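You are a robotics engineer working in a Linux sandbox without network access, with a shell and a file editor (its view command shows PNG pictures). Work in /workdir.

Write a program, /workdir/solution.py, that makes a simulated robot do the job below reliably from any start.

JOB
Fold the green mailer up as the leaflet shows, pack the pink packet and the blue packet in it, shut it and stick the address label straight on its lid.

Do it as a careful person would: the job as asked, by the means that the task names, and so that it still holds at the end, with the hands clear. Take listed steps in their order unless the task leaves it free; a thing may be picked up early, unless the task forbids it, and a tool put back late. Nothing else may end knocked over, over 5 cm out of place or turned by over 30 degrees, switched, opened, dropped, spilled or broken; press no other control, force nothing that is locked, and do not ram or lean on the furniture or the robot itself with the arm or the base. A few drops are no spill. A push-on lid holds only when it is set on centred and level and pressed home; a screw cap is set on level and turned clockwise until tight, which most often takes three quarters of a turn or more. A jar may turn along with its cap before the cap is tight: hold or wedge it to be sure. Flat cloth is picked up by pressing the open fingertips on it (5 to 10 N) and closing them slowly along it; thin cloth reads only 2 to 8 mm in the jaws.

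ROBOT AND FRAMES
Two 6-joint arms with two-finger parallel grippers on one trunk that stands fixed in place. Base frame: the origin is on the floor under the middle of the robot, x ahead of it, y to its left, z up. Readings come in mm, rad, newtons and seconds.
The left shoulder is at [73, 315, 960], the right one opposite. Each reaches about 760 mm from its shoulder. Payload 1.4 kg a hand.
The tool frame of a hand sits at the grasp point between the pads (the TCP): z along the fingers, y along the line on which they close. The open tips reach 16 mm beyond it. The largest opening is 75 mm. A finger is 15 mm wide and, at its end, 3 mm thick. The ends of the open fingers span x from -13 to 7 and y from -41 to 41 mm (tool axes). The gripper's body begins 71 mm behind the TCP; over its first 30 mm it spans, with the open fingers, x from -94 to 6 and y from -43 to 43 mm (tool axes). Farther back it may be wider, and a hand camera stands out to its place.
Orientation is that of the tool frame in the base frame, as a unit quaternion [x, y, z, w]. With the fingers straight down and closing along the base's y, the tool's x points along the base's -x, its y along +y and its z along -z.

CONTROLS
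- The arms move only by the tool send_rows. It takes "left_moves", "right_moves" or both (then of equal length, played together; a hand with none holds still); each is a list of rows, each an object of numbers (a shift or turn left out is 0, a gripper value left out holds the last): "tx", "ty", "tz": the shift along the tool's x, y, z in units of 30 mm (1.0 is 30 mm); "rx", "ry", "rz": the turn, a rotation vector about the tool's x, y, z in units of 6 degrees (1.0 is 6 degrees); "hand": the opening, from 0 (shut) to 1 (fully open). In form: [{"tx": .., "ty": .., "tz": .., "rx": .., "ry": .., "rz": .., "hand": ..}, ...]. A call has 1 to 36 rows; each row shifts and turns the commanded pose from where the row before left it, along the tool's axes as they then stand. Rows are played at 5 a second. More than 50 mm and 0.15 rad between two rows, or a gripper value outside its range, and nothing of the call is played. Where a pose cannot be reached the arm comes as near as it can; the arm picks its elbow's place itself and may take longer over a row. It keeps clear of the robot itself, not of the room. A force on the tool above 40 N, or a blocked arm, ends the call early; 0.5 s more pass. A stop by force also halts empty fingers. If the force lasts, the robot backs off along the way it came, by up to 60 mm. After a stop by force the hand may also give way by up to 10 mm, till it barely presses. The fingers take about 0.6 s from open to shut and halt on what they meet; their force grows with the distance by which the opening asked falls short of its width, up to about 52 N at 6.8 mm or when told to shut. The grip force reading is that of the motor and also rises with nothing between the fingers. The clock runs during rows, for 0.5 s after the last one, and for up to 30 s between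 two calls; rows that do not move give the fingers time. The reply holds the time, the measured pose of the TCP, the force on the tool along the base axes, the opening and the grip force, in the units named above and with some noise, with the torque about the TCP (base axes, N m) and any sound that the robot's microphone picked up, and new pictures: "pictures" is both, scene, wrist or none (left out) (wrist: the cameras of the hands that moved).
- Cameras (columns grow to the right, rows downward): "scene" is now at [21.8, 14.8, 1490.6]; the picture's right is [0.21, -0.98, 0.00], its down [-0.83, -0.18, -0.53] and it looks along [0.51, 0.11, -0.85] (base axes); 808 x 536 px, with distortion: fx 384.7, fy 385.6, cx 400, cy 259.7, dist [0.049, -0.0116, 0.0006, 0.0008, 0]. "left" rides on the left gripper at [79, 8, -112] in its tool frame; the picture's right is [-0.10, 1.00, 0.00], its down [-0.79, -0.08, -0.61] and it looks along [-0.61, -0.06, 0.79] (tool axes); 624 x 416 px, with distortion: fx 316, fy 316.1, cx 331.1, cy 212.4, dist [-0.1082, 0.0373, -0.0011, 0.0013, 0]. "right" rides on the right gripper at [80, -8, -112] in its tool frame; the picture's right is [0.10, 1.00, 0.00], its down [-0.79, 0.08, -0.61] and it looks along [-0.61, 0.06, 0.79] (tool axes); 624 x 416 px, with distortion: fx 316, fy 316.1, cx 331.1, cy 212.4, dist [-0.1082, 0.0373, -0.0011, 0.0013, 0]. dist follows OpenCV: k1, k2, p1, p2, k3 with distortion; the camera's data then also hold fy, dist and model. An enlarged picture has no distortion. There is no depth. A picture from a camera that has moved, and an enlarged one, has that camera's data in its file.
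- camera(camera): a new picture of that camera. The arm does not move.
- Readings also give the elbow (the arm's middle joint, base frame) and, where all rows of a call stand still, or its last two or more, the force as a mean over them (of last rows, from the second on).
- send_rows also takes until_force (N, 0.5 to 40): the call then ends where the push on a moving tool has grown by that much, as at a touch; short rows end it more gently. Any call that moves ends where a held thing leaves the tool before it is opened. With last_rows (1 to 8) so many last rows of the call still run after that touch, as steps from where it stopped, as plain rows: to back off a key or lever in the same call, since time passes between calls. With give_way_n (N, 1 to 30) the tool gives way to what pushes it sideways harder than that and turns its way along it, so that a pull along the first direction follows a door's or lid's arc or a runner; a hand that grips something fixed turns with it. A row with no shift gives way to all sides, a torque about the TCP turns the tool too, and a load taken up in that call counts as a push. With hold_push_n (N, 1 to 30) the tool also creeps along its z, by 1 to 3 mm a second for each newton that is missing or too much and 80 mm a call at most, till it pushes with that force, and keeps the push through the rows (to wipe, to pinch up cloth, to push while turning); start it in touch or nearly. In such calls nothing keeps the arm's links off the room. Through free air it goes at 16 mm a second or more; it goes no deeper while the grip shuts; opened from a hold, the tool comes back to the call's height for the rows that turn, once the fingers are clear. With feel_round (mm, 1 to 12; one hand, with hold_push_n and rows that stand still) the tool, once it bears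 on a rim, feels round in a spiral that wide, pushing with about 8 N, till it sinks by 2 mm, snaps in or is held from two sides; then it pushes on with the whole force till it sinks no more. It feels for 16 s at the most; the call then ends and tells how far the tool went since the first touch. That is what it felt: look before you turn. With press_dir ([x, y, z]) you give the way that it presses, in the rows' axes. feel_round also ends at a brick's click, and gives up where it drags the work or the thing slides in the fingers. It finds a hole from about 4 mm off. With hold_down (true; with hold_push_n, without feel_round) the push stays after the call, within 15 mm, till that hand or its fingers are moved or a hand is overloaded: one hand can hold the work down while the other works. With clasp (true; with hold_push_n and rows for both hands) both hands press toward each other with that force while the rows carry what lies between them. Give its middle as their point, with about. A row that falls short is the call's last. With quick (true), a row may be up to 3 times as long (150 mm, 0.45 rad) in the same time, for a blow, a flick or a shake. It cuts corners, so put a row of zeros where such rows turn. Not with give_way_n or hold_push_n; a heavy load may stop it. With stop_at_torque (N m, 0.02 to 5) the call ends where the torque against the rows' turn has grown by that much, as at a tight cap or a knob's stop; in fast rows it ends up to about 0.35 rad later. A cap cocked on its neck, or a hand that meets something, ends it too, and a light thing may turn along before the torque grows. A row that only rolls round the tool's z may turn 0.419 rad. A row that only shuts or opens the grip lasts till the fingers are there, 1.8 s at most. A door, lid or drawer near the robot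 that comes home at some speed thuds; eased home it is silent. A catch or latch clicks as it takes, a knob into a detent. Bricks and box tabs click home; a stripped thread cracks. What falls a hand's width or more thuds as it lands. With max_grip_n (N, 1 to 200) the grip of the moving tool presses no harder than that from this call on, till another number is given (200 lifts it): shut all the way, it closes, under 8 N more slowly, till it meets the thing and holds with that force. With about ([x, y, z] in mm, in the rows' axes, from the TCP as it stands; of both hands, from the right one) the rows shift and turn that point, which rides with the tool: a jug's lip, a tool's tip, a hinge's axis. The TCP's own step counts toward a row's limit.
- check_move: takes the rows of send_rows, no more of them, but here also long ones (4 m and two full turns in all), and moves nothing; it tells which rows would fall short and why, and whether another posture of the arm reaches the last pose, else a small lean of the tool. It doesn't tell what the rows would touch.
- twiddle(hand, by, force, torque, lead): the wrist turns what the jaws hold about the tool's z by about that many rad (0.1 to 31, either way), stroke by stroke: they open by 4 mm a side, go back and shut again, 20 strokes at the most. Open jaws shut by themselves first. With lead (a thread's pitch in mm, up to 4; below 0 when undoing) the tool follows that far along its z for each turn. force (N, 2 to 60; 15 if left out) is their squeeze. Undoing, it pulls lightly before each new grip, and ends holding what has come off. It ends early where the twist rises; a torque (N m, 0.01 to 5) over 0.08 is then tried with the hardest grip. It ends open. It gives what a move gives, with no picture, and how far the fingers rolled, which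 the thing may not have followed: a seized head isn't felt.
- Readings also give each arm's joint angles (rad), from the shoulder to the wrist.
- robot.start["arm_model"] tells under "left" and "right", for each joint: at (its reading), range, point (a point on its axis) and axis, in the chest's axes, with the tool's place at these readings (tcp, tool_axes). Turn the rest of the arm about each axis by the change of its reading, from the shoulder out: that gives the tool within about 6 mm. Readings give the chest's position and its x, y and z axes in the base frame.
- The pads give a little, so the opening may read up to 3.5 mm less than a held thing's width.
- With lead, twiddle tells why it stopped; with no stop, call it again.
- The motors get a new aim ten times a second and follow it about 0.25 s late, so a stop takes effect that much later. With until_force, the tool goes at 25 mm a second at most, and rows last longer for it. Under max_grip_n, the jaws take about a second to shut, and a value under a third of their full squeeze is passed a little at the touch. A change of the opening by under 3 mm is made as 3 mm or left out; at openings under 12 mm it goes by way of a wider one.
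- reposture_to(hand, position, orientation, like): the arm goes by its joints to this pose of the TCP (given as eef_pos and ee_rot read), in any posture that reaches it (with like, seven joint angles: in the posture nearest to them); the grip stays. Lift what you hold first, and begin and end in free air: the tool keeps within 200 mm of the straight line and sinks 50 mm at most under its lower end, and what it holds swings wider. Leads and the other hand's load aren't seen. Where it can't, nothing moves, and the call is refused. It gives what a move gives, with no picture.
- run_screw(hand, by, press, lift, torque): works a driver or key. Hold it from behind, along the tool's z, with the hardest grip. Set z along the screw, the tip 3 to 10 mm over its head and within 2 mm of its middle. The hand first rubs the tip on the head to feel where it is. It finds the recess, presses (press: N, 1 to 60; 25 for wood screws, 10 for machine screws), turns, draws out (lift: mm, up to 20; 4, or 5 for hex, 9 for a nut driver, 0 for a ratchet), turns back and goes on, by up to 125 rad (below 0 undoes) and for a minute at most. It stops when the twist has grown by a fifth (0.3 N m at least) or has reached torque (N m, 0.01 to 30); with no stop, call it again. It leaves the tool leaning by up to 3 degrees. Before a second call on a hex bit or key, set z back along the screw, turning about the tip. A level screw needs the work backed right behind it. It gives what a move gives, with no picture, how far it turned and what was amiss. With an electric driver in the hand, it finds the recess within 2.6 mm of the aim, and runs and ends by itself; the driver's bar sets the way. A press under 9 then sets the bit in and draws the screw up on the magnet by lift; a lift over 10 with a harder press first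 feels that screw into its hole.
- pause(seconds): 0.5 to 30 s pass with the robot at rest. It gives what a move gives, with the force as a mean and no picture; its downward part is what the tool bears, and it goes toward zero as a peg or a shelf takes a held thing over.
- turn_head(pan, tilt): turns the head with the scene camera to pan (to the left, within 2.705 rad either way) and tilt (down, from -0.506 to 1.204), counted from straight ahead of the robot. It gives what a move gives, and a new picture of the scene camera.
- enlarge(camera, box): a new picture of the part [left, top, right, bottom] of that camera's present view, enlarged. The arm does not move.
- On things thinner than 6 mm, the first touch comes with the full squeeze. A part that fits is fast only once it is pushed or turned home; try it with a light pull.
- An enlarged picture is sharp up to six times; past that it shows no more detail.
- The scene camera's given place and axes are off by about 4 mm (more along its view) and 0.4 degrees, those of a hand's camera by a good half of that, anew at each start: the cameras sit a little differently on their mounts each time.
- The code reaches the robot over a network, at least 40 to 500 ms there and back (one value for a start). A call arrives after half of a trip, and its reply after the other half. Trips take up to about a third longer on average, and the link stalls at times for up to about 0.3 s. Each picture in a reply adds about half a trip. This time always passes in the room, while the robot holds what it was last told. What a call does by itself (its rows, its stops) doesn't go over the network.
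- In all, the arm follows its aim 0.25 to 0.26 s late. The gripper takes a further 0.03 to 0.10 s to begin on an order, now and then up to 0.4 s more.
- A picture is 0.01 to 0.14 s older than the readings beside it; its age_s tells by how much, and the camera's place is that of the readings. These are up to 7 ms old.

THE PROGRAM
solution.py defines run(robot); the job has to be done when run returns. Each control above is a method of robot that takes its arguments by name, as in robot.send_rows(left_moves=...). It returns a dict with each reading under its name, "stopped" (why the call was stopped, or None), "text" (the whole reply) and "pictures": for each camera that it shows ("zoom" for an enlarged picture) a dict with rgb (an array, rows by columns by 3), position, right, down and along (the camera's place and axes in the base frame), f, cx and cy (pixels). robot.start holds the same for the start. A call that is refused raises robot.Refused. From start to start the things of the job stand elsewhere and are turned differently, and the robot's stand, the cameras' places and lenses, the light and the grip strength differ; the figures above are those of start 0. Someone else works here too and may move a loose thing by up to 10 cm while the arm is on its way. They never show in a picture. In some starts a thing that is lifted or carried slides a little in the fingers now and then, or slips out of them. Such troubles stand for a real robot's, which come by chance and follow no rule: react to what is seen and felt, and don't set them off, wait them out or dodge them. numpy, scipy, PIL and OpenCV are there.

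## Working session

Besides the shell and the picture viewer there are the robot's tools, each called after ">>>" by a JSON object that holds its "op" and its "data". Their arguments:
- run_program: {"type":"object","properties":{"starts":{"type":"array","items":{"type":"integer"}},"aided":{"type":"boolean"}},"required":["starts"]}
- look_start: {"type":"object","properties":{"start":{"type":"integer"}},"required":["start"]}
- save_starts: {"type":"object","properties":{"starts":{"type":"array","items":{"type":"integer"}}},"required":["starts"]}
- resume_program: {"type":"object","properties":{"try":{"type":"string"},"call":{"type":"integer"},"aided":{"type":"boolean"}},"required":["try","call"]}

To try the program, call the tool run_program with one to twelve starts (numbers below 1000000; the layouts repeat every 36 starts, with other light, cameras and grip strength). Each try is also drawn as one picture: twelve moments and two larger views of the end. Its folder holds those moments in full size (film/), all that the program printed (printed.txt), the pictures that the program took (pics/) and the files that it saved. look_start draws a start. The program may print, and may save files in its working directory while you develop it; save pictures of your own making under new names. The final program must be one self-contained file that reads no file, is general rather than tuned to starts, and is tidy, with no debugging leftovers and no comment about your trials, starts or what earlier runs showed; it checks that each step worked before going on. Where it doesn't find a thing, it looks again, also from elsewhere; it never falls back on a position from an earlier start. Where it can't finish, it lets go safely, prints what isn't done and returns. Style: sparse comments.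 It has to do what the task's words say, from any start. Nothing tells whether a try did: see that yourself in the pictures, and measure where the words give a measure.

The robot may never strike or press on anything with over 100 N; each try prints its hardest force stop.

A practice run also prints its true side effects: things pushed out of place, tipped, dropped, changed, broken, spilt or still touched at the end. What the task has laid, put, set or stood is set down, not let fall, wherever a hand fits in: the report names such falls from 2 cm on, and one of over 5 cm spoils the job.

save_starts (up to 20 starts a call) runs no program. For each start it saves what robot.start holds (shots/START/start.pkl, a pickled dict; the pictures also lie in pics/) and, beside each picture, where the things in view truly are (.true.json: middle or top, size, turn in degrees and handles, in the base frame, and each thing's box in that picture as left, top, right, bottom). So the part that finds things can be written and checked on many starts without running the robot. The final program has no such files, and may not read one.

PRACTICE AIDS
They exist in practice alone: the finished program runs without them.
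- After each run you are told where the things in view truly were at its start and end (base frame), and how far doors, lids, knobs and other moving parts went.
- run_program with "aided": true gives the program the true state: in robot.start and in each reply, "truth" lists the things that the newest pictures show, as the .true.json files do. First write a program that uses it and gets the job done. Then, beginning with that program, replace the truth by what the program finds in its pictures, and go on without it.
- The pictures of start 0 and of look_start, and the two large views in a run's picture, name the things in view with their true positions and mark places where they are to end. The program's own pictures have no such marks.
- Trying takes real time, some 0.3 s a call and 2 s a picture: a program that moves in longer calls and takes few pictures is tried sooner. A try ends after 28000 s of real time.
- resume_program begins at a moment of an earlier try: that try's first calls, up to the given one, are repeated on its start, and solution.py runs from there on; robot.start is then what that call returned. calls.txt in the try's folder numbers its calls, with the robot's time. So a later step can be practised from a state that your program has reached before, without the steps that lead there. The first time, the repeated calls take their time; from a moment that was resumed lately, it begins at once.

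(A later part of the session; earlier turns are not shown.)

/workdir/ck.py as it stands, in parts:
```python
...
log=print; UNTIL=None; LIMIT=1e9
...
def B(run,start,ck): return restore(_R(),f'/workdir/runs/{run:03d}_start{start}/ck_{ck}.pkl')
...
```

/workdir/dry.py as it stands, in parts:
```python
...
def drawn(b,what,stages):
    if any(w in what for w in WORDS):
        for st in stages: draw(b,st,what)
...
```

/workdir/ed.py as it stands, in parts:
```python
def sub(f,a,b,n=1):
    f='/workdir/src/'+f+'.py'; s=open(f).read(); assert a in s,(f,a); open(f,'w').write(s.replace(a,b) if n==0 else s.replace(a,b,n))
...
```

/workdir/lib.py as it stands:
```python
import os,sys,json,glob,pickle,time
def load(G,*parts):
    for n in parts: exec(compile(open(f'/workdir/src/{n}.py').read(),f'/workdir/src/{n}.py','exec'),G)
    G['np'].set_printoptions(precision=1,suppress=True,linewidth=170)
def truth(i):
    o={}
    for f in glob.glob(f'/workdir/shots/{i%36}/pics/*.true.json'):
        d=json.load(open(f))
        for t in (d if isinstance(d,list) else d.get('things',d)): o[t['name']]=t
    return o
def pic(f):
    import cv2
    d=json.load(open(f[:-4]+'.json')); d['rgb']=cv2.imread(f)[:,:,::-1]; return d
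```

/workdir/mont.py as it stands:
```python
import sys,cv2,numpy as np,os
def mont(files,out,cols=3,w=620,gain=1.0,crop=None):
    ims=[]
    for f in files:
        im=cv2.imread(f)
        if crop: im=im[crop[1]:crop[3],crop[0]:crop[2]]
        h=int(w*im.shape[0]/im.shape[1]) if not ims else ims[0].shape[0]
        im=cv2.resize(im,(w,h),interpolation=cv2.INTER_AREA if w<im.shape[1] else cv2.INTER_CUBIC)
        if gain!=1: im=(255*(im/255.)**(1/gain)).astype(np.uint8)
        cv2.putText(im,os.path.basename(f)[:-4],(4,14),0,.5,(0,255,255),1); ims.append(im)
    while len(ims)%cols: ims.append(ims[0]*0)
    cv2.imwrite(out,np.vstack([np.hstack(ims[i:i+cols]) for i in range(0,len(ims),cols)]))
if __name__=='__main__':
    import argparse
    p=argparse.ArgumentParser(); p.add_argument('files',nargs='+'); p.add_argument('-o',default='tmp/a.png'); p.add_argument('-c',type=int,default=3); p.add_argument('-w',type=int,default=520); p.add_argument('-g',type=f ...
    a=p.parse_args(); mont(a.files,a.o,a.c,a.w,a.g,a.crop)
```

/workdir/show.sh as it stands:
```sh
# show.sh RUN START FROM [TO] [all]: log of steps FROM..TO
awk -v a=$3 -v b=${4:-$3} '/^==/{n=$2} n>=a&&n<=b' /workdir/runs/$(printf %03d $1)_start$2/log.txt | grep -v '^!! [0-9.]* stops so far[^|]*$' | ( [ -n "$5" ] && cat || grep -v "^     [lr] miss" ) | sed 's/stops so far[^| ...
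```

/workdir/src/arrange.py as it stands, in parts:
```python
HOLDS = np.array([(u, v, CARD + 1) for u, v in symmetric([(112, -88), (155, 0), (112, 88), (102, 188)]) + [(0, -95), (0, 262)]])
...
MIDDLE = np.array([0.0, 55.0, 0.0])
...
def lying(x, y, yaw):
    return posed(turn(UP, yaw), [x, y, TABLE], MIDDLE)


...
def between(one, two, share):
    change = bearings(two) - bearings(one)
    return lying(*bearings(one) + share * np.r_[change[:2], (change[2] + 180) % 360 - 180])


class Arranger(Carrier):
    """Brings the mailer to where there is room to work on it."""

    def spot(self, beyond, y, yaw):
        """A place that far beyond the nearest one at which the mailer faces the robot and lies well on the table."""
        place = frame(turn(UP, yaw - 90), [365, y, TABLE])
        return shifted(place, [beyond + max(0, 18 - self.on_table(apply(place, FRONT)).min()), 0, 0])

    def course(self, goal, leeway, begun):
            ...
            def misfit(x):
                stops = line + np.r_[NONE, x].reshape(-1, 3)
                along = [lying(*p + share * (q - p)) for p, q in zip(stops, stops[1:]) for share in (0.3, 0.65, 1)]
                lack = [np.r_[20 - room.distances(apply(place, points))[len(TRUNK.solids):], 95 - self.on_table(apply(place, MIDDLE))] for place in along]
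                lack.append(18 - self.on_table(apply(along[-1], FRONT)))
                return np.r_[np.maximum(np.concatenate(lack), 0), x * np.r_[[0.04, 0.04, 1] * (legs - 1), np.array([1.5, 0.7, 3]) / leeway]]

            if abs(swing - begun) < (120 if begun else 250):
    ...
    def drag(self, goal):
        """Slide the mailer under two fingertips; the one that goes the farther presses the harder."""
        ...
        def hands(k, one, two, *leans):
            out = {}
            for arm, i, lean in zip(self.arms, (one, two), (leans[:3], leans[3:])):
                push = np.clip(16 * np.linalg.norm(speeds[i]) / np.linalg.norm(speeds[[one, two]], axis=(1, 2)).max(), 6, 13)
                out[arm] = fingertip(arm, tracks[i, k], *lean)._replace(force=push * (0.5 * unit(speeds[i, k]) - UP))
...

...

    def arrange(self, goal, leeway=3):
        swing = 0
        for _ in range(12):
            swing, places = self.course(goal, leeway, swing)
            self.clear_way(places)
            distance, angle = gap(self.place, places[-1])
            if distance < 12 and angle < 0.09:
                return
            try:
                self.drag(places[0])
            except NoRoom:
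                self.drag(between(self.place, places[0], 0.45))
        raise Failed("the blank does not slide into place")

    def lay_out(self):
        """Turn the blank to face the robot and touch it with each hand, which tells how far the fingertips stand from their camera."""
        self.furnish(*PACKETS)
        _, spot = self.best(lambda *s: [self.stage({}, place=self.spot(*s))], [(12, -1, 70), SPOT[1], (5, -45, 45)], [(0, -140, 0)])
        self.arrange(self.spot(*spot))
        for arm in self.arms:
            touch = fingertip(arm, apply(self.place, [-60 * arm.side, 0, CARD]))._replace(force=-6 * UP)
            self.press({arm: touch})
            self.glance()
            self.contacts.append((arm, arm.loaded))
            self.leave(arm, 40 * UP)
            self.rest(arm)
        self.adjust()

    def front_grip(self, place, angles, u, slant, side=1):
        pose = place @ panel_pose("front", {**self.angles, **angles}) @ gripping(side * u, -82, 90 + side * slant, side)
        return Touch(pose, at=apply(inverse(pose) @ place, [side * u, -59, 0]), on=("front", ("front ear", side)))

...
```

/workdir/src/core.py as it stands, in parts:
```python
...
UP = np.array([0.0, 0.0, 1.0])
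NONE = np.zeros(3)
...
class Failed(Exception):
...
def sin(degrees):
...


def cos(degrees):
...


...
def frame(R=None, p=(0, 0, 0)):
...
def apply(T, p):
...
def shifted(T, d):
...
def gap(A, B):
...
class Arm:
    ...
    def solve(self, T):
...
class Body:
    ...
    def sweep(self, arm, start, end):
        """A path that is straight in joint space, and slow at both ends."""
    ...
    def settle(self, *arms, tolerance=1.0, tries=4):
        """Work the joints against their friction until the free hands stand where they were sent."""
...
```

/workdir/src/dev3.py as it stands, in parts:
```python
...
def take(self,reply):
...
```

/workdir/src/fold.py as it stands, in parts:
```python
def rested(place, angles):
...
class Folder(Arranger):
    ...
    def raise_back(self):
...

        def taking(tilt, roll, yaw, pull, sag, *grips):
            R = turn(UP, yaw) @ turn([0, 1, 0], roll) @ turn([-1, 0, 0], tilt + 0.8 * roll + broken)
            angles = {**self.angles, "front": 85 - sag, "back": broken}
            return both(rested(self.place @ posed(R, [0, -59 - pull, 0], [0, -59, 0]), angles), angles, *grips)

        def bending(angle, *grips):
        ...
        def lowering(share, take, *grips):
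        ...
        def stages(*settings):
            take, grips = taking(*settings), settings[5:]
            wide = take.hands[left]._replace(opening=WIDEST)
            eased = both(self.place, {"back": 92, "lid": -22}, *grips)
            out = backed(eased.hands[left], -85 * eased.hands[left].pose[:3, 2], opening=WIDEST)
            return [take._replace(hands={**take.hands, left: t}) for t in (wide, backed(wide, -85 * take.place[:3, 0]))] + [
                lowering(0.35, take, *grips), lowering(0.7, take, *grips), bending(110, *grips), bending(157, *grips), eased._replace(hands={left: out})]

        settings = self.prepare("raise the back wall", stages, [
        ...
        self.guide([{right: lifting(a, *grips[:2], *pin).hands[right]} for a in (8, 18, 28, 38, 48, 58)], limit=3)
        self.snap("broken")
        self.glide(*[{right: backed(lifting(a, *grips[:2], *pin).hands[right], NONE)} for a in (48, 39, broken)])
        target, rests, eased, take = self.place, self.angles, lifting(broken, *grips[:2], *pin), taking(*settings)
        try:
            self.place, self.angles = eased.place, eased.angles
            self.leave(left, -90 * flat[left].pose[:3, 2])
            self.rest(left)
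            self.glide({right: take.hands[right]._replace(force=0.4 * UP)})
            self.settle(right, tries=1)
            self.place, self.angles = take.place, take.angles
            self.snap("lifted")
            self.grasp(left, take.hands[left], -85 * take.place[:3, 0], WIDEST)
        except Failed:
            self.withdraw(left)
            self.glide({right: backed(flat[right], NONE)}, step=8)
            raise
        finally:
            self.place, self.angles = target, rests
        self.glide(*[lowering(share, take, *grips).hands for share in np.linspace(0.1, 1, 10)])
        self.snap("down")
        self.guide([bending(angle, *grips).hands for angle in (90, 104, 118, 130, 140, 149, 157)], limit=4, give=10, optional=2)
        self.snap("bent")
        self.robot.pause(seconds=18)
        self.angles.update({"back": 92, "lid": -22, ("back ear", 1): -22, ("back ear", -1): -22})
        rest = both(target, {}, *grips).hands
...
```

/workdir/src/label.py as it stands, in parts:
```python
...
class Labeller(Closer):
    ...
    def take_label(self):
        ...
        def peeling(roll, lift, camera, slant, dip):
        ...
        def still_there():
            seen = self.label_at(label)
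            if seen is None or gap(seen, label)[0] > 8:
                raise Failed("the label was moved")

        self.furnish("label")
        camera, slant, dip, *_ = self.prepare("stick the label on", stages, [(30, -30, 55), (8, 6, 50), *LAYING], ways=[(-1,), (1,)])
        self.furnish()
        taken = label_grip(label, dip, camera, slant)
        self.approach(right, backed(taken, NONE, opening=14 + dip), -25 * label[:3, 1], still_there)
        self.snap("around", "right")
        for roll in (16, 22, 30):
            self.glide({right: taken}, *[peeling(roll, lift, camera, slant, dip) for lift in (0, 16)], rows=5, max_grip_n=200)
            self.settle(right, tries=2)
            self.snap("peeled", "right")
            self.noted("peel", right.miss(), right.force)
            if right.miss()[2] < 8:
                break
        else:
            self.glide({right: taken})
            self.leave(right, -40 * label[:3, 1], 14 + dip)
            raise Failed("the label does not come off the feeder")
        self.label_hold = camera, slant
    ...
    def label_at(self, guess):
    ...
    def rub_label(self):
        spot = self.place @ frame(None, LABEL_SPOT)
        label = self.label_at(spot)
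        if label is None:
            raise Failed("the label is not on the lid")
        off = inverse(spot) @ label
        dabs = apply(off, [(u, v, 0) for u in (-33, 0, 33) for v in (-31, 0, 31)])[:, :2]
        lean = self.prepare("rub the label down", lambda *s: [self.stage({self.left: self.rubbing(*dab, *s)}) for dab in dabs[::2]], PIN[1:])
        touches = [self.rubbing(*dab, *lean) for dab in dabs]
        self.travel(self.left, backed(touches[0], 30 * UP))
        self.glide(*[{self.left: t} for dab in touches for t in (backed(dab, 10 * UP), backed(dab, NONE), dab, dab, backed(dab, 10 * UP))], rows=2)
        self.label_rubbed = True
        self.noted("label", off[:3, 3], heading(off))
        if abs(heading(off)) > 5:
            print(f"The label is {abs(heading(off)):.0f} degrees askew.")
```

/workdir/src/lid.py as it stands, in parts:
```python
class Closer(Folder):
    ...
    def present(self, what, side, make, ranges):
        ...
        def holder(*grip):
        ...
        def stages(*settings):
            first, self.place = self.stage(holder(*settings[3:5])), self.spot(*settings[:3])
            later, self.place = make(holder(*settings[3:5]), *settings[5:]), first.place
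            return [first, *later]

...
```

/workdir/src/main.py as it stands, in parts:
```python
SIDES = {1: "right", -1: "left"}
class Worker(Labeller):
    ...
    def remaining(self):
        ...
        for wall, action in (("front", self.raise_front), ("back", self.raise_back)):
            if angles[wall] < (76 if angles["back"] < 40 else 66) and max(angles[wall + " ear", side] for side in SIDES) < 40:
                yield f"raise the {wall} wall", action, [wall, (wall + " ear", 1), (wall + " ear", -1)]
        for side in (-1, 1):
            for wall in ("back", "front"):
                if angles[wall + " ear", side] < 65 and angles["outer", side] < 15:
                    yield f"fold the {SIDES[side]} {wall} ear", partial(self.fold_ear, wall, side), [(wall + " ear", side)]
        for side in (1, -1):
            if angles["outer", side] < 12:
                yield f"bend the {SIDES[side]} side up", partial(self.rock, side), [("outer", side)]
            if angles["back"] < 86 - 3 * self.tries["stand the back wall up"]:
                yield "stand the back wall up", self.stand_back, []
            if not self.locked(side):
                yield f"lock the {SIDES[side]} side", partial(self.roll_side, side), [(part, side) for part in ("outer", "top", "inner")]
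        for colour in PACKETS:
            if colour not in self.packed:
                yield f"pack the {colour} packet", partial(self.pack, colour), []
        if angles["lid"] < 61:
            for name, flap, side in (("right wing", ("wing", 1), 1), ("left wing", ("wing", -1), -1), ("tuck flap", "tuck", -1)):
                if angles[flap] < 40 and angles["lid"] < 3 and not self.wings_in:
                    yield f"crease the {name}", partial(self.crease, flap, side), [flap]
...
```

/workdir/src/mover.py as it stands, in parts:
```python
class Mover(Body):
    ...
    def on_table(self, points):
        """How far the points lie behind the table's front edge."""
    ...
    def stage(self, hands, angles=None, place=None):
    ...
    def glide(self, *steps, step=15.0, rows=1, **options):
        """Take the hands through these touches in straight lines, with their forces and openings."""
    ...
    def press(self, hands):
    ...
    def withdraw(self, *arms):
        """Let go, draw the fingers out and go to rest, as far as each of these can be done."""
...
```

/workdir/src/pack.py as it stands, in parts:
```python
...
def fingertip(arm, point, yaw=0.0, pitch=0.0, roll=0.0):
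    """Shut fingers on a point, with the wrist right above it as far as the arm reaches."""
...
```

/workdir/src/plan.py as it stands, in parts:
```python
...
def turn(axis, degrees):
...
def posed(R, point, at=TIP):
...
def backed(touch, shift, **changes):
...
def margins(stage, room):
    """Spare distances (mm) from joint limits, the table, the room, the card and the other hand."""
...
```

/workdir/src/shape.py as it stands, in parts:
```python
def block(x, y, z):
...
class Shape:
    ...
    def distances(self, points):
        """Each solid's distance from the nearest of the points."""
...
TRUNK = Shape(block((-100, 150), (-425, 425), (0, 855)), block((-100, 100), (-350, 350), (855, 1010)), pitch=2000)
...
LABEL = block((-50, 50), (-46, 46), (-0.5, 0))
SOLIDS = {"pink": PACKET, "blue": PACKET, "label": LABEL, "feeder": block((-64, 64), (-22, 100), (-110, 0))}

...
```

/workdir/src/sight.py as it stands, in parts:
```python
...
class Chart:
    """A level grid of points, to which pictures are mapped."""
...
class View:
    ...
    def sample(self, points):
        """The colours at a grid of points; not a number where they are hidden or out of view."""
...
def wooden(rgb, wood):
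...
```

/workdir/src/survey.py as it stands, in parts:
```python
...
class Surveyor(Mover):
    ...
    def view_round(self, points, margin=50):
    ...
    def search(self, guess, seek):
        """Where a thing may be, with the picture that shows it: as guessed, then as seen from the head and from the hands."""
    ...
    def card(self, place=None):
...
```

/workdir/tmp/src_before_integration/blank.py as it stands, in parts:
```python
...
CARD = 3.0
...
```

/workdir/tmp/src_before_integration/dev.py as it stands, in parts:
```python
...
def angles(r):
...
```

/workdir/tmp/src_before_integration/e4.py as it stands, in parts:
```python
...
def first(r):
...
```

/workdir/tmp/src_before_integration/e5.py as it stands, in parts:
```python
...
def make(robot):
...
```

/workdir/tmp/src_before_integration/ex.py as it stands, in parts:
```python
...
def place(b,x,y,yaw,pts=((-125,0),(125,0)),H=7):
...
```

View /workdir/tmp/a.png

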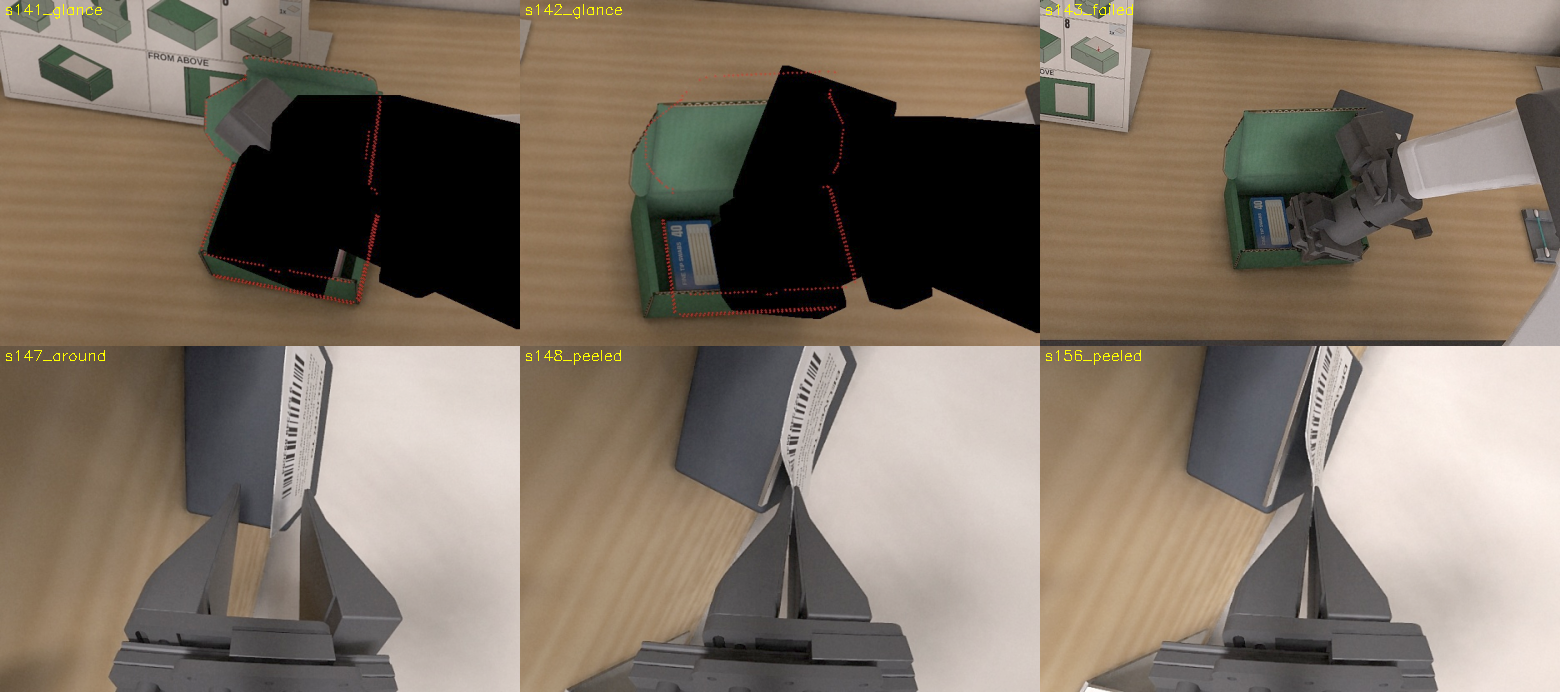

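```bash
cd /workdir && sh show.sh 91 41 1 2 | grep -v "glance\|plan slide" | cut -c1-170; echo; sh show.sh 91 63 2 3 | grep -v "glance\|plan slide" | cut -c1-170; echo; sh show.sh 91 37 8 9 | cut -c1-170; echo;  sh show.sh 91 38 1 3 | grep -v "glance\|plan slide" | cut -c1-170 | head -30
```

```text
== 1 lay the blank out | call 59 t 119.8 real 207 cpu 8
  course [(326, [[336, 67, -22], [303, 44, -54], [427, 49, -91]])]
  look s030 278 1 [333, 8, 740] -15 true [331, 7, 742] -15 
  course [(122, [[278, 46, -50], [429, 50, -90]])]
  look s032 242 1 [261, -7, 740] -39 true [259, -7, 742] -40 
  course [(110, [[278, 54, -63], [428, 48, -89]])]
  look s034 240 0 [259, -11, 740] -43 true [258, -11, 742] -44 
  course [(161, [[295, 46, -62], [423, 50, -90]])]
  look s036 246 0 [247, 12, 740] -58 true [246, 12, 742] -59 
  course [(124, [[277, 72, -71], [425, 46, -88]])]
  look s038 240 0 [232, 44, 740] -67 true [231, 44, 742] -68 
  course [(85, [[280, 30, -78], [433, 50, -91]])]
  look s040 240 1 [228, 23, 740] -77 true [227, 23, 742] -78 
  course [(93, [[281, 28, -81], [437, 51, -91]])]
  look s042 242 0 [227, 21, 740] -80 true [226, 21, 742] -81 
  course [(79, [[296, 37, -84], [432, 48, -90]])]
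  look s044 251 1 [248, 34, 740] -85 true [247, 34, 742] -85 
  course [(92, [[294, 29, -85], [438, 51, -91]])]
  look s046 248 0 [238, 24, 740] -85 true [236, 24, 742] -86 
  course [(78, [[307, 33, -86], [434, 49, -91]])]
  look s048 271 2 [259, 32, 740] -86 true [258, 31, 741] -87 
  course [(58, [[433, 50, -91]])]
  look s050 341 0 [371, 49, 740] -89 true [369, 48, 742] -90 
  course [(87, [[438, 50, -92]])]
  look s052 341 0 [387, 53, 740] -92 true [386, 52, 742] -92 
FAILED the blank does not slide into place
* s053 failed [386, 52, 742] -92  open [0.0, 0.0]
  look s054 341 0 [387, 53, 740] -92 true [386, 52, 742] -92 
== 2 lay the blank out | call 146 t 409.5 real 722 cpu 21
  course [(73, [[433, 52, -92]])]
  adjusted max 2.3 rms [0.2 0.6 1.  2.6 0.2 0.8 0.5 0.8 1.6 1.6 1.1 0.7 0.7 0.7 1.  0.6 1.1 1.1 1.  1.1]
  look s057 341 0 [387, 53, 740] -92 true [386, 52, 742] -92 

== 2 lay the blank out | call 69 t 151.3 real 238 cpu 10
  course [(113, [[413, -93, 121], [419, -40, 158], [377, -39, -165], [408, -44, -128], [431, -32, -92]])]
  find s033 blue [458, 154, 749] -28 0.94 true [433, 169, 749] -33
  find s034 blue [436, 165, 749] -35 1.47 true [433, 169, 749] -33
  plan carry the blue packet [-1, 0, 0, 15, 0] {}
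  hover s035 blue [437, 166, 749] -33 1.43 true [433, 169, 749] -33
* s036 set [535, -111, 742] 85  open [49.0, 0.0]
  set [ 1. -2. -4.]
  find s037 blue [536, 387, 747] -5 1.58 true [531, 390, 749] -4
  look s039 343 0 [484, -75, 740] 111 true [485, -72, 742] 112 
  course [(108, [[447, -77, 143], [381, -29, 175], [419, -51, -154], [414, -40, -123], [432, -32, -92]])]
  look s041 345 0 [480, -45, 740] 133 true [480, -41, 742] 133 
  course [(126, [[425, -44, 162], [381, -50, -163], [411, -41, -125], [432, -32, -92]])]
  look s043 342 0 [452, -4, 740] 153 true [452, -1, 742] 154 
  course [(85, [[381, -33, -178], [425, -39, -149], [416, -33, -120], [432, -32, -92]])]
  look s045 339 2 [411, 11, 740] 173 true [411, 14, 742] 173 
  course [(65, [[364, -42, -155], [412, -32, -123], [432, -32, -92]])]
  look s047 313 0 [385, 17, 740] -174 true [385, 20, 742] -173 
  course [(63, [[405, -33, -146], [416, -34, -119], [432, -32, -93]])]
  look s049 311 1 [387, 7, 740] -171 true [386, 10, 742] -170 
  course [(63, [[410, -37, -144], [417, -37, -118], [432, -32, -93]])]
  look s051 312 0 [390, 0, 740] -169 true [390, 3, 742] -168 
  course [(63, [[411, -44, -143], [419, -39, -117], [432, -32, -92]])]
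  look s053 312 1 [392, -7, 740] -167 true [392, -4, 742] -167 
  course [(43, [[406, -43, -129], [432, -32, -92]])]
  look s055 315 1 [394, -15, 740] -165 true [394, -11, 742] -164 
  course [(43, [[408, -47, -128], [432, -32, -92]])]
  look s057 322 0 [396, -22, 740] -162 true [396, -18, 742] -162 
  course [(43, [[410, -50, -127], [432, -32, -92]])]
  look s059 326 0 [400, -26, 740] -161 true [400, -23, 742] -161 
  course [(43, [[411, -52, -126], [432, -32, -92]])]
  look s061 328 0 [402, -29, 740] -160 true [401, -26, 742] -160 
FAILED the blank does not slide into place
* s062 failed [401, -26, 742] -160  open [0.0, 0.0]
  look s063 327 1 [402, -29, 740] -160 true [401, -26, 742] -160 
== 3 lay the blank out | call 178 t 478.6 real 797 cpu 25
  course [(43, [[411, -54, -126], [432, -32, -92]])]
  look s065 337 1 [409, -34, 740] -159 true [409, -31, 742] -158 
  course [(43, [[413, -56, -125], [432, -32, -92]])]
  look s067 339 0 [410, -36, 740] -158 true [410, -33, 742] -158 
  course [(43, [[413, -57, -125], [432, -32, -92]])]
  look s069 341 0 [413, -37, 740] -158 true [413, -34, 742] -158 
  course [(43, [[413, -57, -124], [432, -32, -92]])]
  look s071 342 0 [413, -36, 740] -155 true [413, -32, 742] -155 
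  course [(43, [[415, -57, -123], [432, -32, -92]])]
  look s073 342 0 [416, -38, 740] -155 true [416, -34, 742] -154 
  course [(43, [[415, -58, -123], [432, -32, -92]])]
  look s075 342 0 [420, -38, 740] -154 true [420, -35, 742] -154 
  course [(43, [[416, -58, -123], [432, -32, -92]])]
  look s077 342 0 [388, -24, 740] -135 true [388, -21, 742] -135 
  course [(43, [[425, -53, -113], [432, -32, -92]])]
  look s079 342 0 [377, -27, 740] -119 true [377, -24, 742] -118 
  course [(23, [[430, -33, -92]])]
  look s081 341 0 [378, -32, 740] -100 true [378, -29, 742] -100 
  course [(23, [[431, -32, -92]])]
  look s083 340 0 [374, -32, 740] -95 true [375, -28, 742] -95 
  course [(23, [[432, -32, -93]])]
  adjusted max 2.2 rms [0.1 0.8 0.8 1.  0.8 0.7 0.7 0.7 1.3 0.7 1.3 0.7 0.8 0.8 0.3 3.1 0.9 0.5 0.8 1.1 0.5]
  look s086 340 0 [374, -32, 740] -95 true [375, -29, 741] -95 

== 8 fold the right back ear | call 256 t 506.1 real 1107 cpu 34
  elsewhere fold an ear -3.0 4.0 [ -1. -52.  10.]
  plan move the box [1, 0, 0, 0, 0, 0] {}
  glance s057 183 17 [379, -94, 740] -88 true [379, -93, 741] -88 Lbe=82 Lfe=84 Rbe=-44 Rfe=-32 back=82 front=82 lid=-32(-29)
  look s058 444 1 [363, -50, 740] -80 true [363, -50, 741] -79 Rfe=-32
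  plan fold an ear [41, -16, -44, -10, 20, 35, 0, 91] {'right table': (4, 0), 'right fingers': (-7, 1)}
FAILED there is no room to fold an ear
* s059 failed [363, -50, 741] -79 Rfe=-32 open [0.0, 0.0]
  look s060 444 1 [363, -50, 740] -80 true [363, -50, 741] -79 Rfe=-32
== 9 fold the right back ear | call 268 t 536.3 real 1169 cpu 50
  plan fold an ear [41, -30, -25, 4, 8, 35, -8, 100] {'right fingers': (2, 0)}
  glance s061 365 1 [363, -50, 740] -80 true [363, -50, 741] -79 Lbe=82 Lfe=84 Rbe=-40 Rfe=-32 back=82 front=82 lid=-32
* s062 ear [363, -50, 741] -79 Lbe=82 Lfe=84 Rbe=137 Rfe=-32 back=78 front=82 open [0.0, 0.0]
  look s063 434 1 [364, -51, 740] -79 true [364, -50, 741] -79 Rbe=80 Rfe=-32

== 1 lay the blank out | call 66 t 138.9 real 232 cpu 8
  course [(23, [[427, -121, -91]])]
  find s033 pink [585, 103, 749] 85 1.60 true [587, 105, 749] 84
  plan carry the pink packet [-1, 180, 0, 44, 0] {'left joints': (0, 0)}
  hover s034 pink [599, 103, 749] 85 1.63 true [587, 105, 749] 84
FAILED the pink packet is not in the fingers
* s035 failed [408, -116, 741] -120  open [0.0, 0.0]
  look s036 341 0 [406, -120, 740] -119 true [408, -116, 741] -120 
== 2 lay the blank out | call 78 t 164.9 real 280 cpu 10
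  course [(23, [[427, -121, -91]])]
  find s037 pink [605, 77, 749] -101 1.61 true [608, 80, 749] 81
  plan carry the pink packet [-1, 0, 0, 44, 0] {'left joints': (-31, 0)}
    joints left [0.19, 1.42, 0.33, 1.3, 0.81, -1.56]
  plan reach the pink packet [0, 0, 0] {}
FAILED there is no room to carry the pink packet
* s038 failed [408, -116, 741] -120  open [0.0, 0.0]
  look s039 341 0 [406, -120, 740] -119 true [408, -116, 741] -120 
== 3 lay the blank out | call 89 t 184.8 real 319 cpu 12
  course [(23, [[427, -121, -91]])]
  find s040 pink [552, 122, 749] -99 1.59 true [554, 123, 749] 83
  find s041 pink [551, 120, 749] 80 1.57 true [554, 123, 749] 83
  plan carry the pink packet [-1, 180, 0, 19, 0] {}
  hover s042 pink [553, 119, 749] 83 1.56 true [554, 123, 749] 83
* s043 set [408, -116, 741] -120  open [49.6, 0.0]
  set [ 0.  2. -1.]
  find s044 pink [618, 322, 747] -4 1.62 true [620, 323, 749] 176
  look s046 341 0 [374, -116, 740] -95 true [376, -113, 742] -95 
  course [(23, [[427, -121, -91]])]
  adjusted max 1.5 rms [0.2 0.7 0.6 1.  0.9 1.1 1.  0.8 1.  0.9 0.8 1.1 1.  0.4 0.8 1.3 1.1 1.2 0.8 0.4 0.7 1. ]
  look s049 341 0 [374, -116, 740] -95 true [376, -113, 741] -95 
```

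```bash
cd /workdir && sh show.sh 91 63 2 3 | grep "plan slide\|!!" | cut -c1-170; sh show.sh 91 41 1 1 | grep "plan slide\|!!" | cut -c1-170; python3 mont.py runs/091_start63/s052* runs/091_start63/s053* runs/091_start63/s069* runs/091_start41/s040* runs/091_start41/s041* runs/091_start41/s052* -c 3 -w 480; python3 -c "
exec(open('/workdir/ck.py').read()); print(list(enumerate(HOLDS[:,:2].tolist())))"
```

```text
  plan slide the blank [3, 5, 13, -3, -4, 0, 0, 0] {}
  plan slide the blank [1, 4, 0, 0, 0, -3, 0, 0] {}
  plan slide the blank [1, 4, 13, -2, -2, 1, 0, 0] {}
  plan slide the blank [0, 9, -77, -17, -16, 0, 0, 0] {}
  plan slide the blank [8, 9, 15, -3, -2, -8, -1, -2] {}
  plan slide the blank [8, 3, 0, 0, 0, 23, -5, 5] {}
  plan slide the blank [8, 3, 0, 0, 0, -8, -2, 1] {}
  plan slide the blank [8, 3, 0, 0, 0, -1, -1, 0] {}
  plan slide the blank [8, 3, 10, -1, -1, 0, 0, 0] {}
  plan slide the blank [8, 3, 10, -1, -1, 0, 0, 0] {}
  plan slide the blank [8, 3, 10, -1, -1, 0, 0, 0] {}
  plan slide the blank [8, 3, 10, -1, -1, 0, 0, 0] {}
  plan slide the blank [8, 3, 10, -1, -1, 0, 0, 0] {}
  plan slide the blank [8, 3, 10, -2, -1, 0, 0, 0] {}
  plan slide the blank [8, 3, 10, -2, -1, 4, 0, -1] {}
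  plan slide the blank [8, 3, 10, -2, -2, -8, -1, -2] {}
  plan slide the blank [8, 3, 10, -2, -2, -2, 0, 0] {}
  plan slide the blank [8, 3, 10, -2, -2, -1, 0, 0] {}
  plan slide the blank [8, 3, 10, -2, -2, 1, 0, 0] {}
  plan slide the blank [7, 2, 0, 0, 0, 0, 0, 0] {}
  plan slide the blank [7, 1, 12, -3, -2, 4, -7, 3] {}
  plan slide the blank [7, 1, 16, -2, -2, 0, 0, 0] {}
  plan slide the blank [9, 8, 0, 0, 0, -26, -3, 1] {}
  plan slide the blank [9, 1, 0, 0, 0, -4, -1, 1] {}
  plan slide the blank [9, 1, 0, 0, 0, 40, -10, 10] {}
  plan slide the blank [4, 1, 3, -2, 0, -13, -3, 1] {}
  plan slide the blank [4, 2, 0, 0, 0, 0, 0, 0] {}
  plan slide the blank [4, 2, 0, 0, 0, 0, 0, 0] {}
  plan slide the blank [4, 2, 0, 0, 0, 0, 0, 0] {}
  plan slide the blank [4, 2, 0, 0, 0, 0, 0, 0] {}
  plan slide the blank [4, 2, 0, 0, 0, 0, 0, 0] {}
  plan slide the blank [4, 2, 0, 0, 0, 0, 0, 0] {}
  plan slide the blank [5, 1, 0, 0, 0, -20, -4, 2] {}
  plan slide the blank [6, 1, 0, 0, 0, 0, 0, 0] {}
[(0, [112.0, -88.0]), (1, [155.0, 0.0]), (2, [112.0, 88.0]), (3, [102.0, 188.0]), (4, [-102.0, 188.0]), (5, [-112.0, 88.0]), (6, [-155.0, 0.0]), (7, [-112.0, -88.0]), (8, [0.0, -95.0]), (9, [0.0, 262.0])]
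```

View /workdir/tmp/a.png

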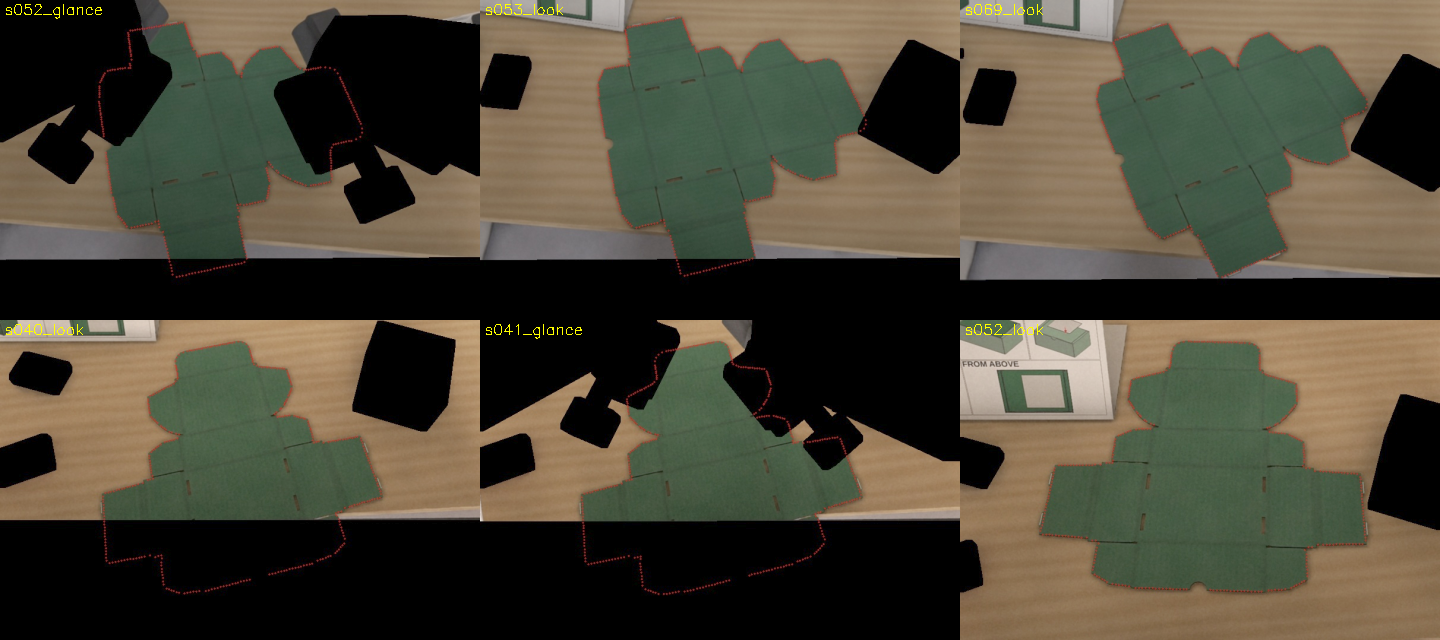

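```bash
cd /workdir && cat > tmp/drags.py <<'E'
exec(open('/workdir/ck.py').read())
import glob,ast
rows=[]
for d in sorted(sum((glob.glob(f'/workdir/runs/{int(r):03d}_start*') for r in sys.argv[1:]),[])):
    pair=None
    for l in open(d+'/log.txt'):
        if l.startswith('  course'): goal=lying(*ast.literal_eval(l[9:])[0][1][0]); np_=0
        elif l.startswith('  plan slide the blank'): pair=ast.literal_eval(re.search(r'\[.*?\]',l)[0])[:2]; np_+=1
        elif l.startswith(('  look','  glance')):
            m=re.search(r'\[(-?\d+), (-?\d+), 740\] (-?\d+)',l); P=frame(turn(UP,int(m[3])),[int(m[1]),int(m[2]),740])
            if l.startswith('  glance'): before=P
            elif pair:
                if np_==1:
                    H=HOLDS[pair]; want=apply(goal,H)-apply(before,H); got=apply(P,H)-apply(before,H)
                    rows.append((d[-11:],*pair,*np.linalg.norm(want,axis=1),*((want*got).sum(1)/np.linalg.norm(want,axis=1)),*apply(before,H)[:,0],*np.degrees(np.arctan2(want[:,1],want[:,0]))))
                pair=None
from collections import defaultdict
S=defaultdict(list); T=defaultdict(list)
for r in rows:
    k=int(r[4]>r[3]); f=r[5+k]/r[3+k]
    if r[3+k]>40: S[r[1+k]].append(round(10*f)); T[r[0]].append(f"{'LR'[k]}{r[1+k]}/{r[2-k]}:{round(10*f)}")
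for k in sorted(S): print(k,sorted(S[k]))
for k in T:
    if len(T[k])>2: print(k,' '.join(T[k]))
E
python3 tmp/drags.py 80 83 90 91
```

```text
0 [1, 6, 7, 7, 8, 8, 9, 9, 9, 10, 10, 11]
1 [0, 0, 0, 0, 0, 0, 0, 0, 0, 0, 0, 0, 0, 1, 6, 7, 7, 7, 7, 7, 8, 8, 8, 8, 8, 8, 8, 8, 8, 8, 9, 9, 9, 9]
2 [0, 0, 0, 0, 0, 0, 0, 6, 7, 7, 7, 8, 8, 8, 8, 8, 8, 8, 9]
3 [0, 1, 1, 1, 1, 1, 1, 2, 7, 8, 8, 8, 9]
4 [4, 7, 7, 7, 7, 7, 8, 8, 8, 8, 9, 9, 9, 10]
5 [6, 7, 7, 7, 8, 8, 8, 9]
6 [5, 6, 7, 7, 7, 7, 7, 8, 8, 8, 8, 8, 8, 8, 8, 8, 8, 8, 8, 8, 8, 8, 8, 8, 8, 9, 9, 9, 9, 9, 10, 10]
7 [6, 7, 7, 7, 7, 7, 7, 8, 8, 8, 8, 8, 8, 8, 10]
8 [0, 0, 0, 0, 1, 4, 5, 6, 6, 6, 6, 7, 7, 7]
9 [6, 7, 7, 7, 7, 7, 8, 9]
080_start10 L9/8:7 L4/8:7 L4/8:7 R1/4:8 L5/1:7 L5/1:6 L6/1:7
080_start11 R2/7:0 R2/7:0 R2/7:0 R2/7:0 R2/7:0
/080_start4 R7/4:8 R8/4:7 R0/5:8
/080_start5 R0/9:7 R0/9:1 L9/1:7 R1/4:0 R2/4:0 L4/1:4 R1/4:0 R2/4:0 R1/4:0 R1/4:0 R1/4:0 R1/4:0 R1/4:0 R1/4:0 R1/4:0 R1/4:0 R1/4:0 R1/4:0 R1/4:0 R1/4:6 L4/2:8 L5/1:8
083_start14 L6/2:8 R2/6:9 R1/5:8
083_start15 L3/7:9 L9/8:7 R8/4:6 R0/5:9 L5/1:7 L6/1:8
083_start17 R4/2:8 L8/9:6 L8/9:5 L7/3:7 R2/7:7 R2/6:6 R1/6:7
083_start18 R0/9:9 R1/4:9 L5/1:8 L6/1:5
083_start19 R8/4:7 R0/5:7 R1/5:8 L5/1:7 L6/1:8
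083_start21 R6/9:7 R7/4:8 R8/4:6 R0/5:8 R1/5:8 L6/1:8
083_start22 L6/3:9 L7/3:8 R2/6:8
083_start23 R2/7:7 L7/1:7 R1/6:9
090_start27 L3/5:8 L2/4:7 L0/4:9 R9/8:6 R3/8:8 L7/2:8 L7/2:8 R1/7:8
090_start30 R4/0:10 R9/8:9 L7/3:10 R2/6:8 R2/6:8
090_start32 L9/8:7 L4/8:8 R1/4:9 R2/4:8 L4/2:7 L6/2:9
091_start41 R8/9:7 R1/9:7 R1/9:1 R1/4:8 L4/2:9 L5/1:9
091_start46 L9/8:8 L4/8:8 R1/4:8 L4/2:9 L5/1:8 L6/1:8
091_start63 L3/5:7 R4/1:7 R4/1:7 L0/9:6 L8/9:4 R3/8:2 R3/8:1 R3/8:1 R3/8:1 R3/8:1 R3/8:1 R3/8:0 R3/8:1 L8/3:0 L8/3:0 L8/3:1 L8/3:0 L8/3:0 L8/3:6 L7/2:7 R1/7:7 L0/1:10 L0/1:10 L0/1:11
091_start66 R4/0:9 R9/8:7 R3/8:8 R2/7:8 L7/1:8
```

```bash
cd /workdir && cat ed.py && python3 - <<'E'
exec(open('/workdir/ed.py').read())
# raise_back: draw the blank in first, then swing it
sub('fold','''        def taking(tilt, roll, yaw, pull, sag, *grips):
            R = turn(UP, yaw) @''','''        def taking(tilt, roll, yaw, pull, sag, *grips, swung=1.0):
            R = turn(UP, swung * yaw) @''')
sub('fold','''            return [take._replace(hands={**take.hands, left: t}) for t in (wide, backed(wide, -85 * take.place[:3, 0]))] + [
                lowering(0.35, take, *grips), lowering(0.7, take, *grips), bending(110, *grips), bending(157, *grips), eased._replace(hands={left: out})]
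''','''            drawn = taking(*settings, swung=0)
            passed = [taking(*settings, swung=share)._replace(hands={}) for share in (0.35, 0.7)] + [drawn._replace(hands={right: drawn.hands[right]})]
            return [take._replace(hands={**take.hands, left: t}) for t in (wide, backed(wide, -85 * take.place[:3, 0]))] + [
                lowering(0.35, take, *grips), lowering(0.7, take, *grips), bending(110, *grips), bending(157, *grips), eased._replace(hands={left: out}), *passed]
''')
sub('fold','''            self.glide({right: take.hands[right]._replace(force=0.4 * UP)})
''','''            self.glide(*[{right: taking(*settings, swung=share).hands[right]._replace(force=0.4 * UP)} for share in (0, 1)])
''')
sub('fold','''            self.glide({right: backed(flat[right], NONE)}, step=8)
            raise
''','''            self.glide({right: taking(*settings, swung=0).hands[right]}, {right: backed(flat[right], NONE)}, step=8)
            self.place = target
            self.withdraw(right)
            self.touch_base(left)
            raise
''')
sub('arrange','''            touch = fingertip(arm, apply(self.place, [-60 * arm.side, 0, CARD]))._replace(force=-6 * UP)
            self.press({arm: touch})
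''','''            self.touch_base(arm)
''')
sub('arrange','''    def front_grip(self''','''    def touch_base(self, arm):
        self.press({arm: fingertip(arm, apply(self.place, [-60 * arm.side, 0, CARD]))._replace(force=-6 * UP)})

    def front_grip(self''')
# course
sub('arrange','for share in (0.3, 0.65, 1)]','for share in (0.12, 0.3, 0.48, 0.66, 0.84, 1)]')
sub('arrange','''                return np.r_[np.maximum(np.concatenate(lack), 0), x * np.r_[[0.04, 0.04, 1] * (legs - 1), np.array([1.5, 0.7, 3]) / leeway]]
''','''                uneven = np.diff(np.linalg.norm(np.diff(stops, axis=0) * [1, 1, 3.4], axis=1))
                return np.r_[np.maximum(np.concatenate(lack), 0), 0.12 * uneven, x * np.r_[[0.04, 0.04, 1] * (legs - 1), np.array([1.5, 0.7, 3]) / leeway]]
''')
sub('arrange','''            try:
                self.drag(places[0])
            except NoRoom:
                self.drag(between(self.place, places[0], 0.45))
        raise''','''            before = self.place
            try:
                self.drag(places[0])
            except NoRoom:
                self.drag(between(self.place, places[0], 0.45))
            if sweep(before, self.place) < 0.2 * sweep(before, places[0]):
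                self.drag(self.loosened())
        raise''')
sub('arrange','''    def arrange(self, goal''','''    def loosened(self):
        """The place close by at which the mailer lies the most clear of what it may have caught on."""
        places = [shifted(self.place, [30 * cos(way), 30 * sin(way), 0]) for way in range(0, 360, 20)]
        return max(places, key=lambda place: min(*self.room.distances(self.card(place))[len(TRUNK.solids):], self.on_table(apply(place, MIDDLE)) - 60))

    def arrange(self, goal''')
sub('arrange','''class Arranger(Carrier):''','''def sweep(one, two):
    return np.linalg.norm(apply(one, HOLDS) - apply(two, HOLDS), axis=1).max()


class Arranger(Carrier):''')
# label
sub('shape','"label": LABEL, "feeder"','"label": block((-50, 50), (-48, 46), (-40, 8)), "feeder"')
sub('label','''            seen = self.label_at(label)
            if seen is None or gap(seen, label)[0] > 8:
                raise''','''            points = apply(label, Chart((-44, -40), (45, 85), 4, 0).points)
            if wooden(self.view_round(points.reshape(-1, 3)).sample(points), self.wood).mean() > 0.04:
                raise''')
sub('label','''        for roll in (16, 22, 30):
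            self.glide({right: taken}, *[peeling(roll, lift, camera, slant, dip) for lift in (0, 16)], rows=5, max_grip_n=200)
            self.settle(right, tries=2)
''','''        for roll, pull in ((16, 3), (22, 6), (30, 9)):
            rolled, lifted = (peeling(roll, lift, camera, slant, dip) for lift in (0, 16))
            self.glide({right: taken}, rolled, {right: lifted[right]._replace(force=pull * UP)}, lifted, rows=5, max_grip_n=200)
            self.settle(right, tries=2)
''')
sub('label','''        if label is None:
            raise Failed("the label is not on the lid")''','''        if label is None:
            self.label_hold = self.label_laid = None
            raise Failed("the label is not on the lid")''')
sub('lid','''            later, self.place = make(holder(*settings[3:5]), *settings[5:]), first.place
            return [first, *later]''','''            later, self.place = make(holder(*settings[3:5]), *settings[5:]), first.place
            return [first, *later, self.stage({}, place=between(first.place, later[0].place, 0.5))]''')
sub('main','''            if angles["outer", side] < 12:
                yield f"bend the {SIDES[side]} side up", partial(self.rock, side), [("outer", side)]
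            if angles["back"] < 86 - 3 * self.tries["stand the back wall up"]:
                yield "stand the back wall up", self.stand_back, []
''','''            bent = angles["outer", side] > 19 - 3 * self.tries[f"bend the {SIDES[side]} side up"]
            if angles["back"] < (82 if bent else 86) - 3 * self.tries["stand the back wall up"]:
                yield "stand the back wall up", self.stand_back, []
            if not bent:
                yield f"bend the {SIDES[side]} side up", partial(self.rock, side), [("outer", side)]
''')
E
(python3 dry.py 91:83:4; python3 dry.py 91:63:3) 2>&1 | cut -c1-200 & (python3 dry.py 91:39:5; python3 dry.py 91:41:1;  python3 dry.py 91:45:22) 2>&1 | cut -c1-200 > tmp/o2.txt; wait; cat tmp/o2.txt
```

```text
def sub(f,a,b,n=1):
    f='/workdir/src/'+f+'.py'; s=open(f).read(); assert a in s,(f,a); open(f,'w').write(s.replace(a,b) if n==0 else s.replace(a,b,n))
def cut(f,a,b,new=''):
    f='/workdir/src/'+f+'.py'; s=open(f).read(); i=s.index(a); j=s.index(b,i) if b else len(s); open(f,'w').write(s[:i]+new+s[j:])
== raise the back wall [371, -143, 740] -100 0 s cpu 0
  elsewhere raise the back wall -26.0 4.0 [  -1. -157.    5.]
  plan move the box [1, 0, 0, 0, 0, 0] {}
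  plan raise the back wall [-5, 25, 21, 99, 27, 49, 4, 189, 13] {'left table': (4, 5)}
  plan break the back crease [40, 5, 92] {}
  NEAR right {'hands': (0, 5)} 6 raise_back:152 glide:109
Could not raise the back wall: the right arm does not reach.
STOPPED the right arm does not reach raise_back:165 glide:106 check:214
== lay the blank out [402, -29, 740] -160 0 s cpu 0
  course [(43, [[412, -59, -126], [432, -32, -92]])]
  plan slide the blank [8, 3, 8, -2, -1, 0, 0, 0] {}
  course [(43, [[419, -49, -111], [432, -32, -92]])]
  plan slide the blank [7, 2, 4, -1, -1, 0, 0, 0] {}
  course [(23, [[432, -32, -93]])]
  plan slide the blank [7, 1, 10, -1, -1, -13, -3, 2] {}
  course [(23, [[432, -32, -93]])]
== lift the front wall [375, -29, 740] -96 98 s cpu 4
== raise the back wall [383, -60, 740] -94 0 s cpu 0
  plan raise the back wall [-5, 25, 36, 100, 30, 35, 18, 183, 16] {'left table': (5, 5), 'left room': (2, 6)}
  plan break the back crease [41, 7, 77] {}
Could not raise the back wall: the right arm does not reach.
STOPPED the right arm does not reach raise_back:165 glide:106 check:214
== lay the blank out [366, -7, 740] -1 0 s cpu 0
  course [(309, [[332, 70, -27], [287, 44, -58], [423, 49, -92]])]
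  plan slide the blank [9, 8, 0, 0, 0, -30, -3, 1] {}
  course [(254, [[279, 50, -58], [426, 48, -92]])]
  plan slide the blank [9, 1, 0, 0, 0, -17, -3, 1] {}
  course [(169, [[308, 22, -75], [419, 54, -94]])]
  plan slide the blank [4, 1, 0, 0, 0, -26, -4, 1] {}
  course [(118, [[420, 53, -96]])]
  plan slide the blank [5, 1, 6, -2, -1, -3, -1, 0] {}
  course [(97, [[436, 54, -93]])]
  plan slide the blank [6, 1, 0, 0, 0, 0, 0, 0] {}
  course [(72, [[437, 51, -92]])]
== lift the front wall [376, 55, 740] -93 151 s cpu 9
== fold the left wing in [380, 93, 740] -102 0 s cpu 0
  plan flatten a wing [1, -122, 0, 10, 30, 48, 176, 9] {'left joints': (5, 1)}
  plan let the lid go [12, -109, 6] {}
== tuck the lid in [377, -109, 740] -84 56 s cpu 4
```

```bash
cd /workdir && cat > tmp/rb.py <<'E'
exec(open('/workdir/ck.py').read())
for (r,s,c),P,S in (((91,83,4),(364,-153,-86),[-5, 24, 26, 100, 28, 50, 4, 189, 13]),((91,39,5),(383,-60,-94),[-5, 25, 39, 100, 30, 50, 12, 184, 15])):
    b=B(r,s,c); b.place=frame(turn(UP,P[2]),[*P[:2],740]); right=b.right
    def taking(tilt,roll,yaw,pull,sag,u,slant,*_):
        R = turn(UP, yaw) @ turn([0, 1, 0], roll) @ turn([-1, 0, 0], tilt + 0.8 * roll + 30)
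        angles = {**b.angles, "front": 85 - sag, "back": 30}
        place=rested(b.place @ posed(R, [0, -59 - pull, 0], [0, -59, 0]), angles)
        return b.stage({right:b.front_grip(place,angles,u,slant)},angles,place)
    for name,f in(('old',lambda k:(k,k,k)),('pull first',lambda k:(max(0,2*k-1),max(0,2*k-1),min(1,2*k))),('yaw last',lambda k:(min(1,2*k),max(0,2*k-1),min(1,2*k))),('mix',lambda k:(k,k**3,k**.6))):
        print(name)
        for k in np.linspace(0,1,9):
            a,y,p=f(k); st=taking(S[0]*a,S[1]*a,S[2]*y,-16+(S[3]+16)*p,11+(S[4]-11)*a,*S[5:]); m=margins(st,b.room)
            print('  ',*[round(m[n]) for n in('card room','right joints','right trunk')],np.round(right.solve(st.hands[right].pose),2).tolist() if m['right joints']<3 else '',end=' |')
        print()
E
python3 tmp/rb.py
```

```text
old
   12 56 136  |   0 54 120  |   -3 51 104  |   8 47 95  |   -9 42 88  |   -8 37 83  |   3 29 75  |   17 21 68  |   31 13 65  |
pull first
   12 56 136  |   18 60 107  |   23 64 78  |   29 66 51  |   45 68 29  |   41 57 38  |   15 45 48  |   23 32 57  |   31 13 65  |
yaw last
   12 56 136  |   12 53 107  |   20 48 88  |   41 40 71  |   37 31 52  |   25 28 57  |   27 25 61  |   27 21 65  |   31 13 65  |
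mix
   12 56 136  |   16 57 103  |   15 55 85  |   20 52 80  |   31 47 73  |   22 42 68  |   6 35 66  |   20 28 66  |   31 13 65  |
old
   26 46 148  |   2 45 139  |   -9 42 131  |   -3 38 121  |   -26 34 112  |   -14 28 102  |   2 23 94  |   25 17 86  |   63 11 79  |
pull first
   26 46 148  |   24 52 119  |   24 57 91  |   36 62 62  |   54 67 36  |   26 56 50  |   15 43 61  |   24 27 68  |   63 11 79  |
yaw last
   26 46 148  |   18 51 117  |   21 53 87  |   45 54 68  |   43 54 47  |   25 42 57  |   31 31 66  |   37 21 74  |   63 11 79  |
mix
   26 46 148  |   21 52 114  |   16 54 96  |   24 53 83  |   33 51 79  |   10 45 76  |   8 37 79  |   19 26 78  |   63 11 79  |
```

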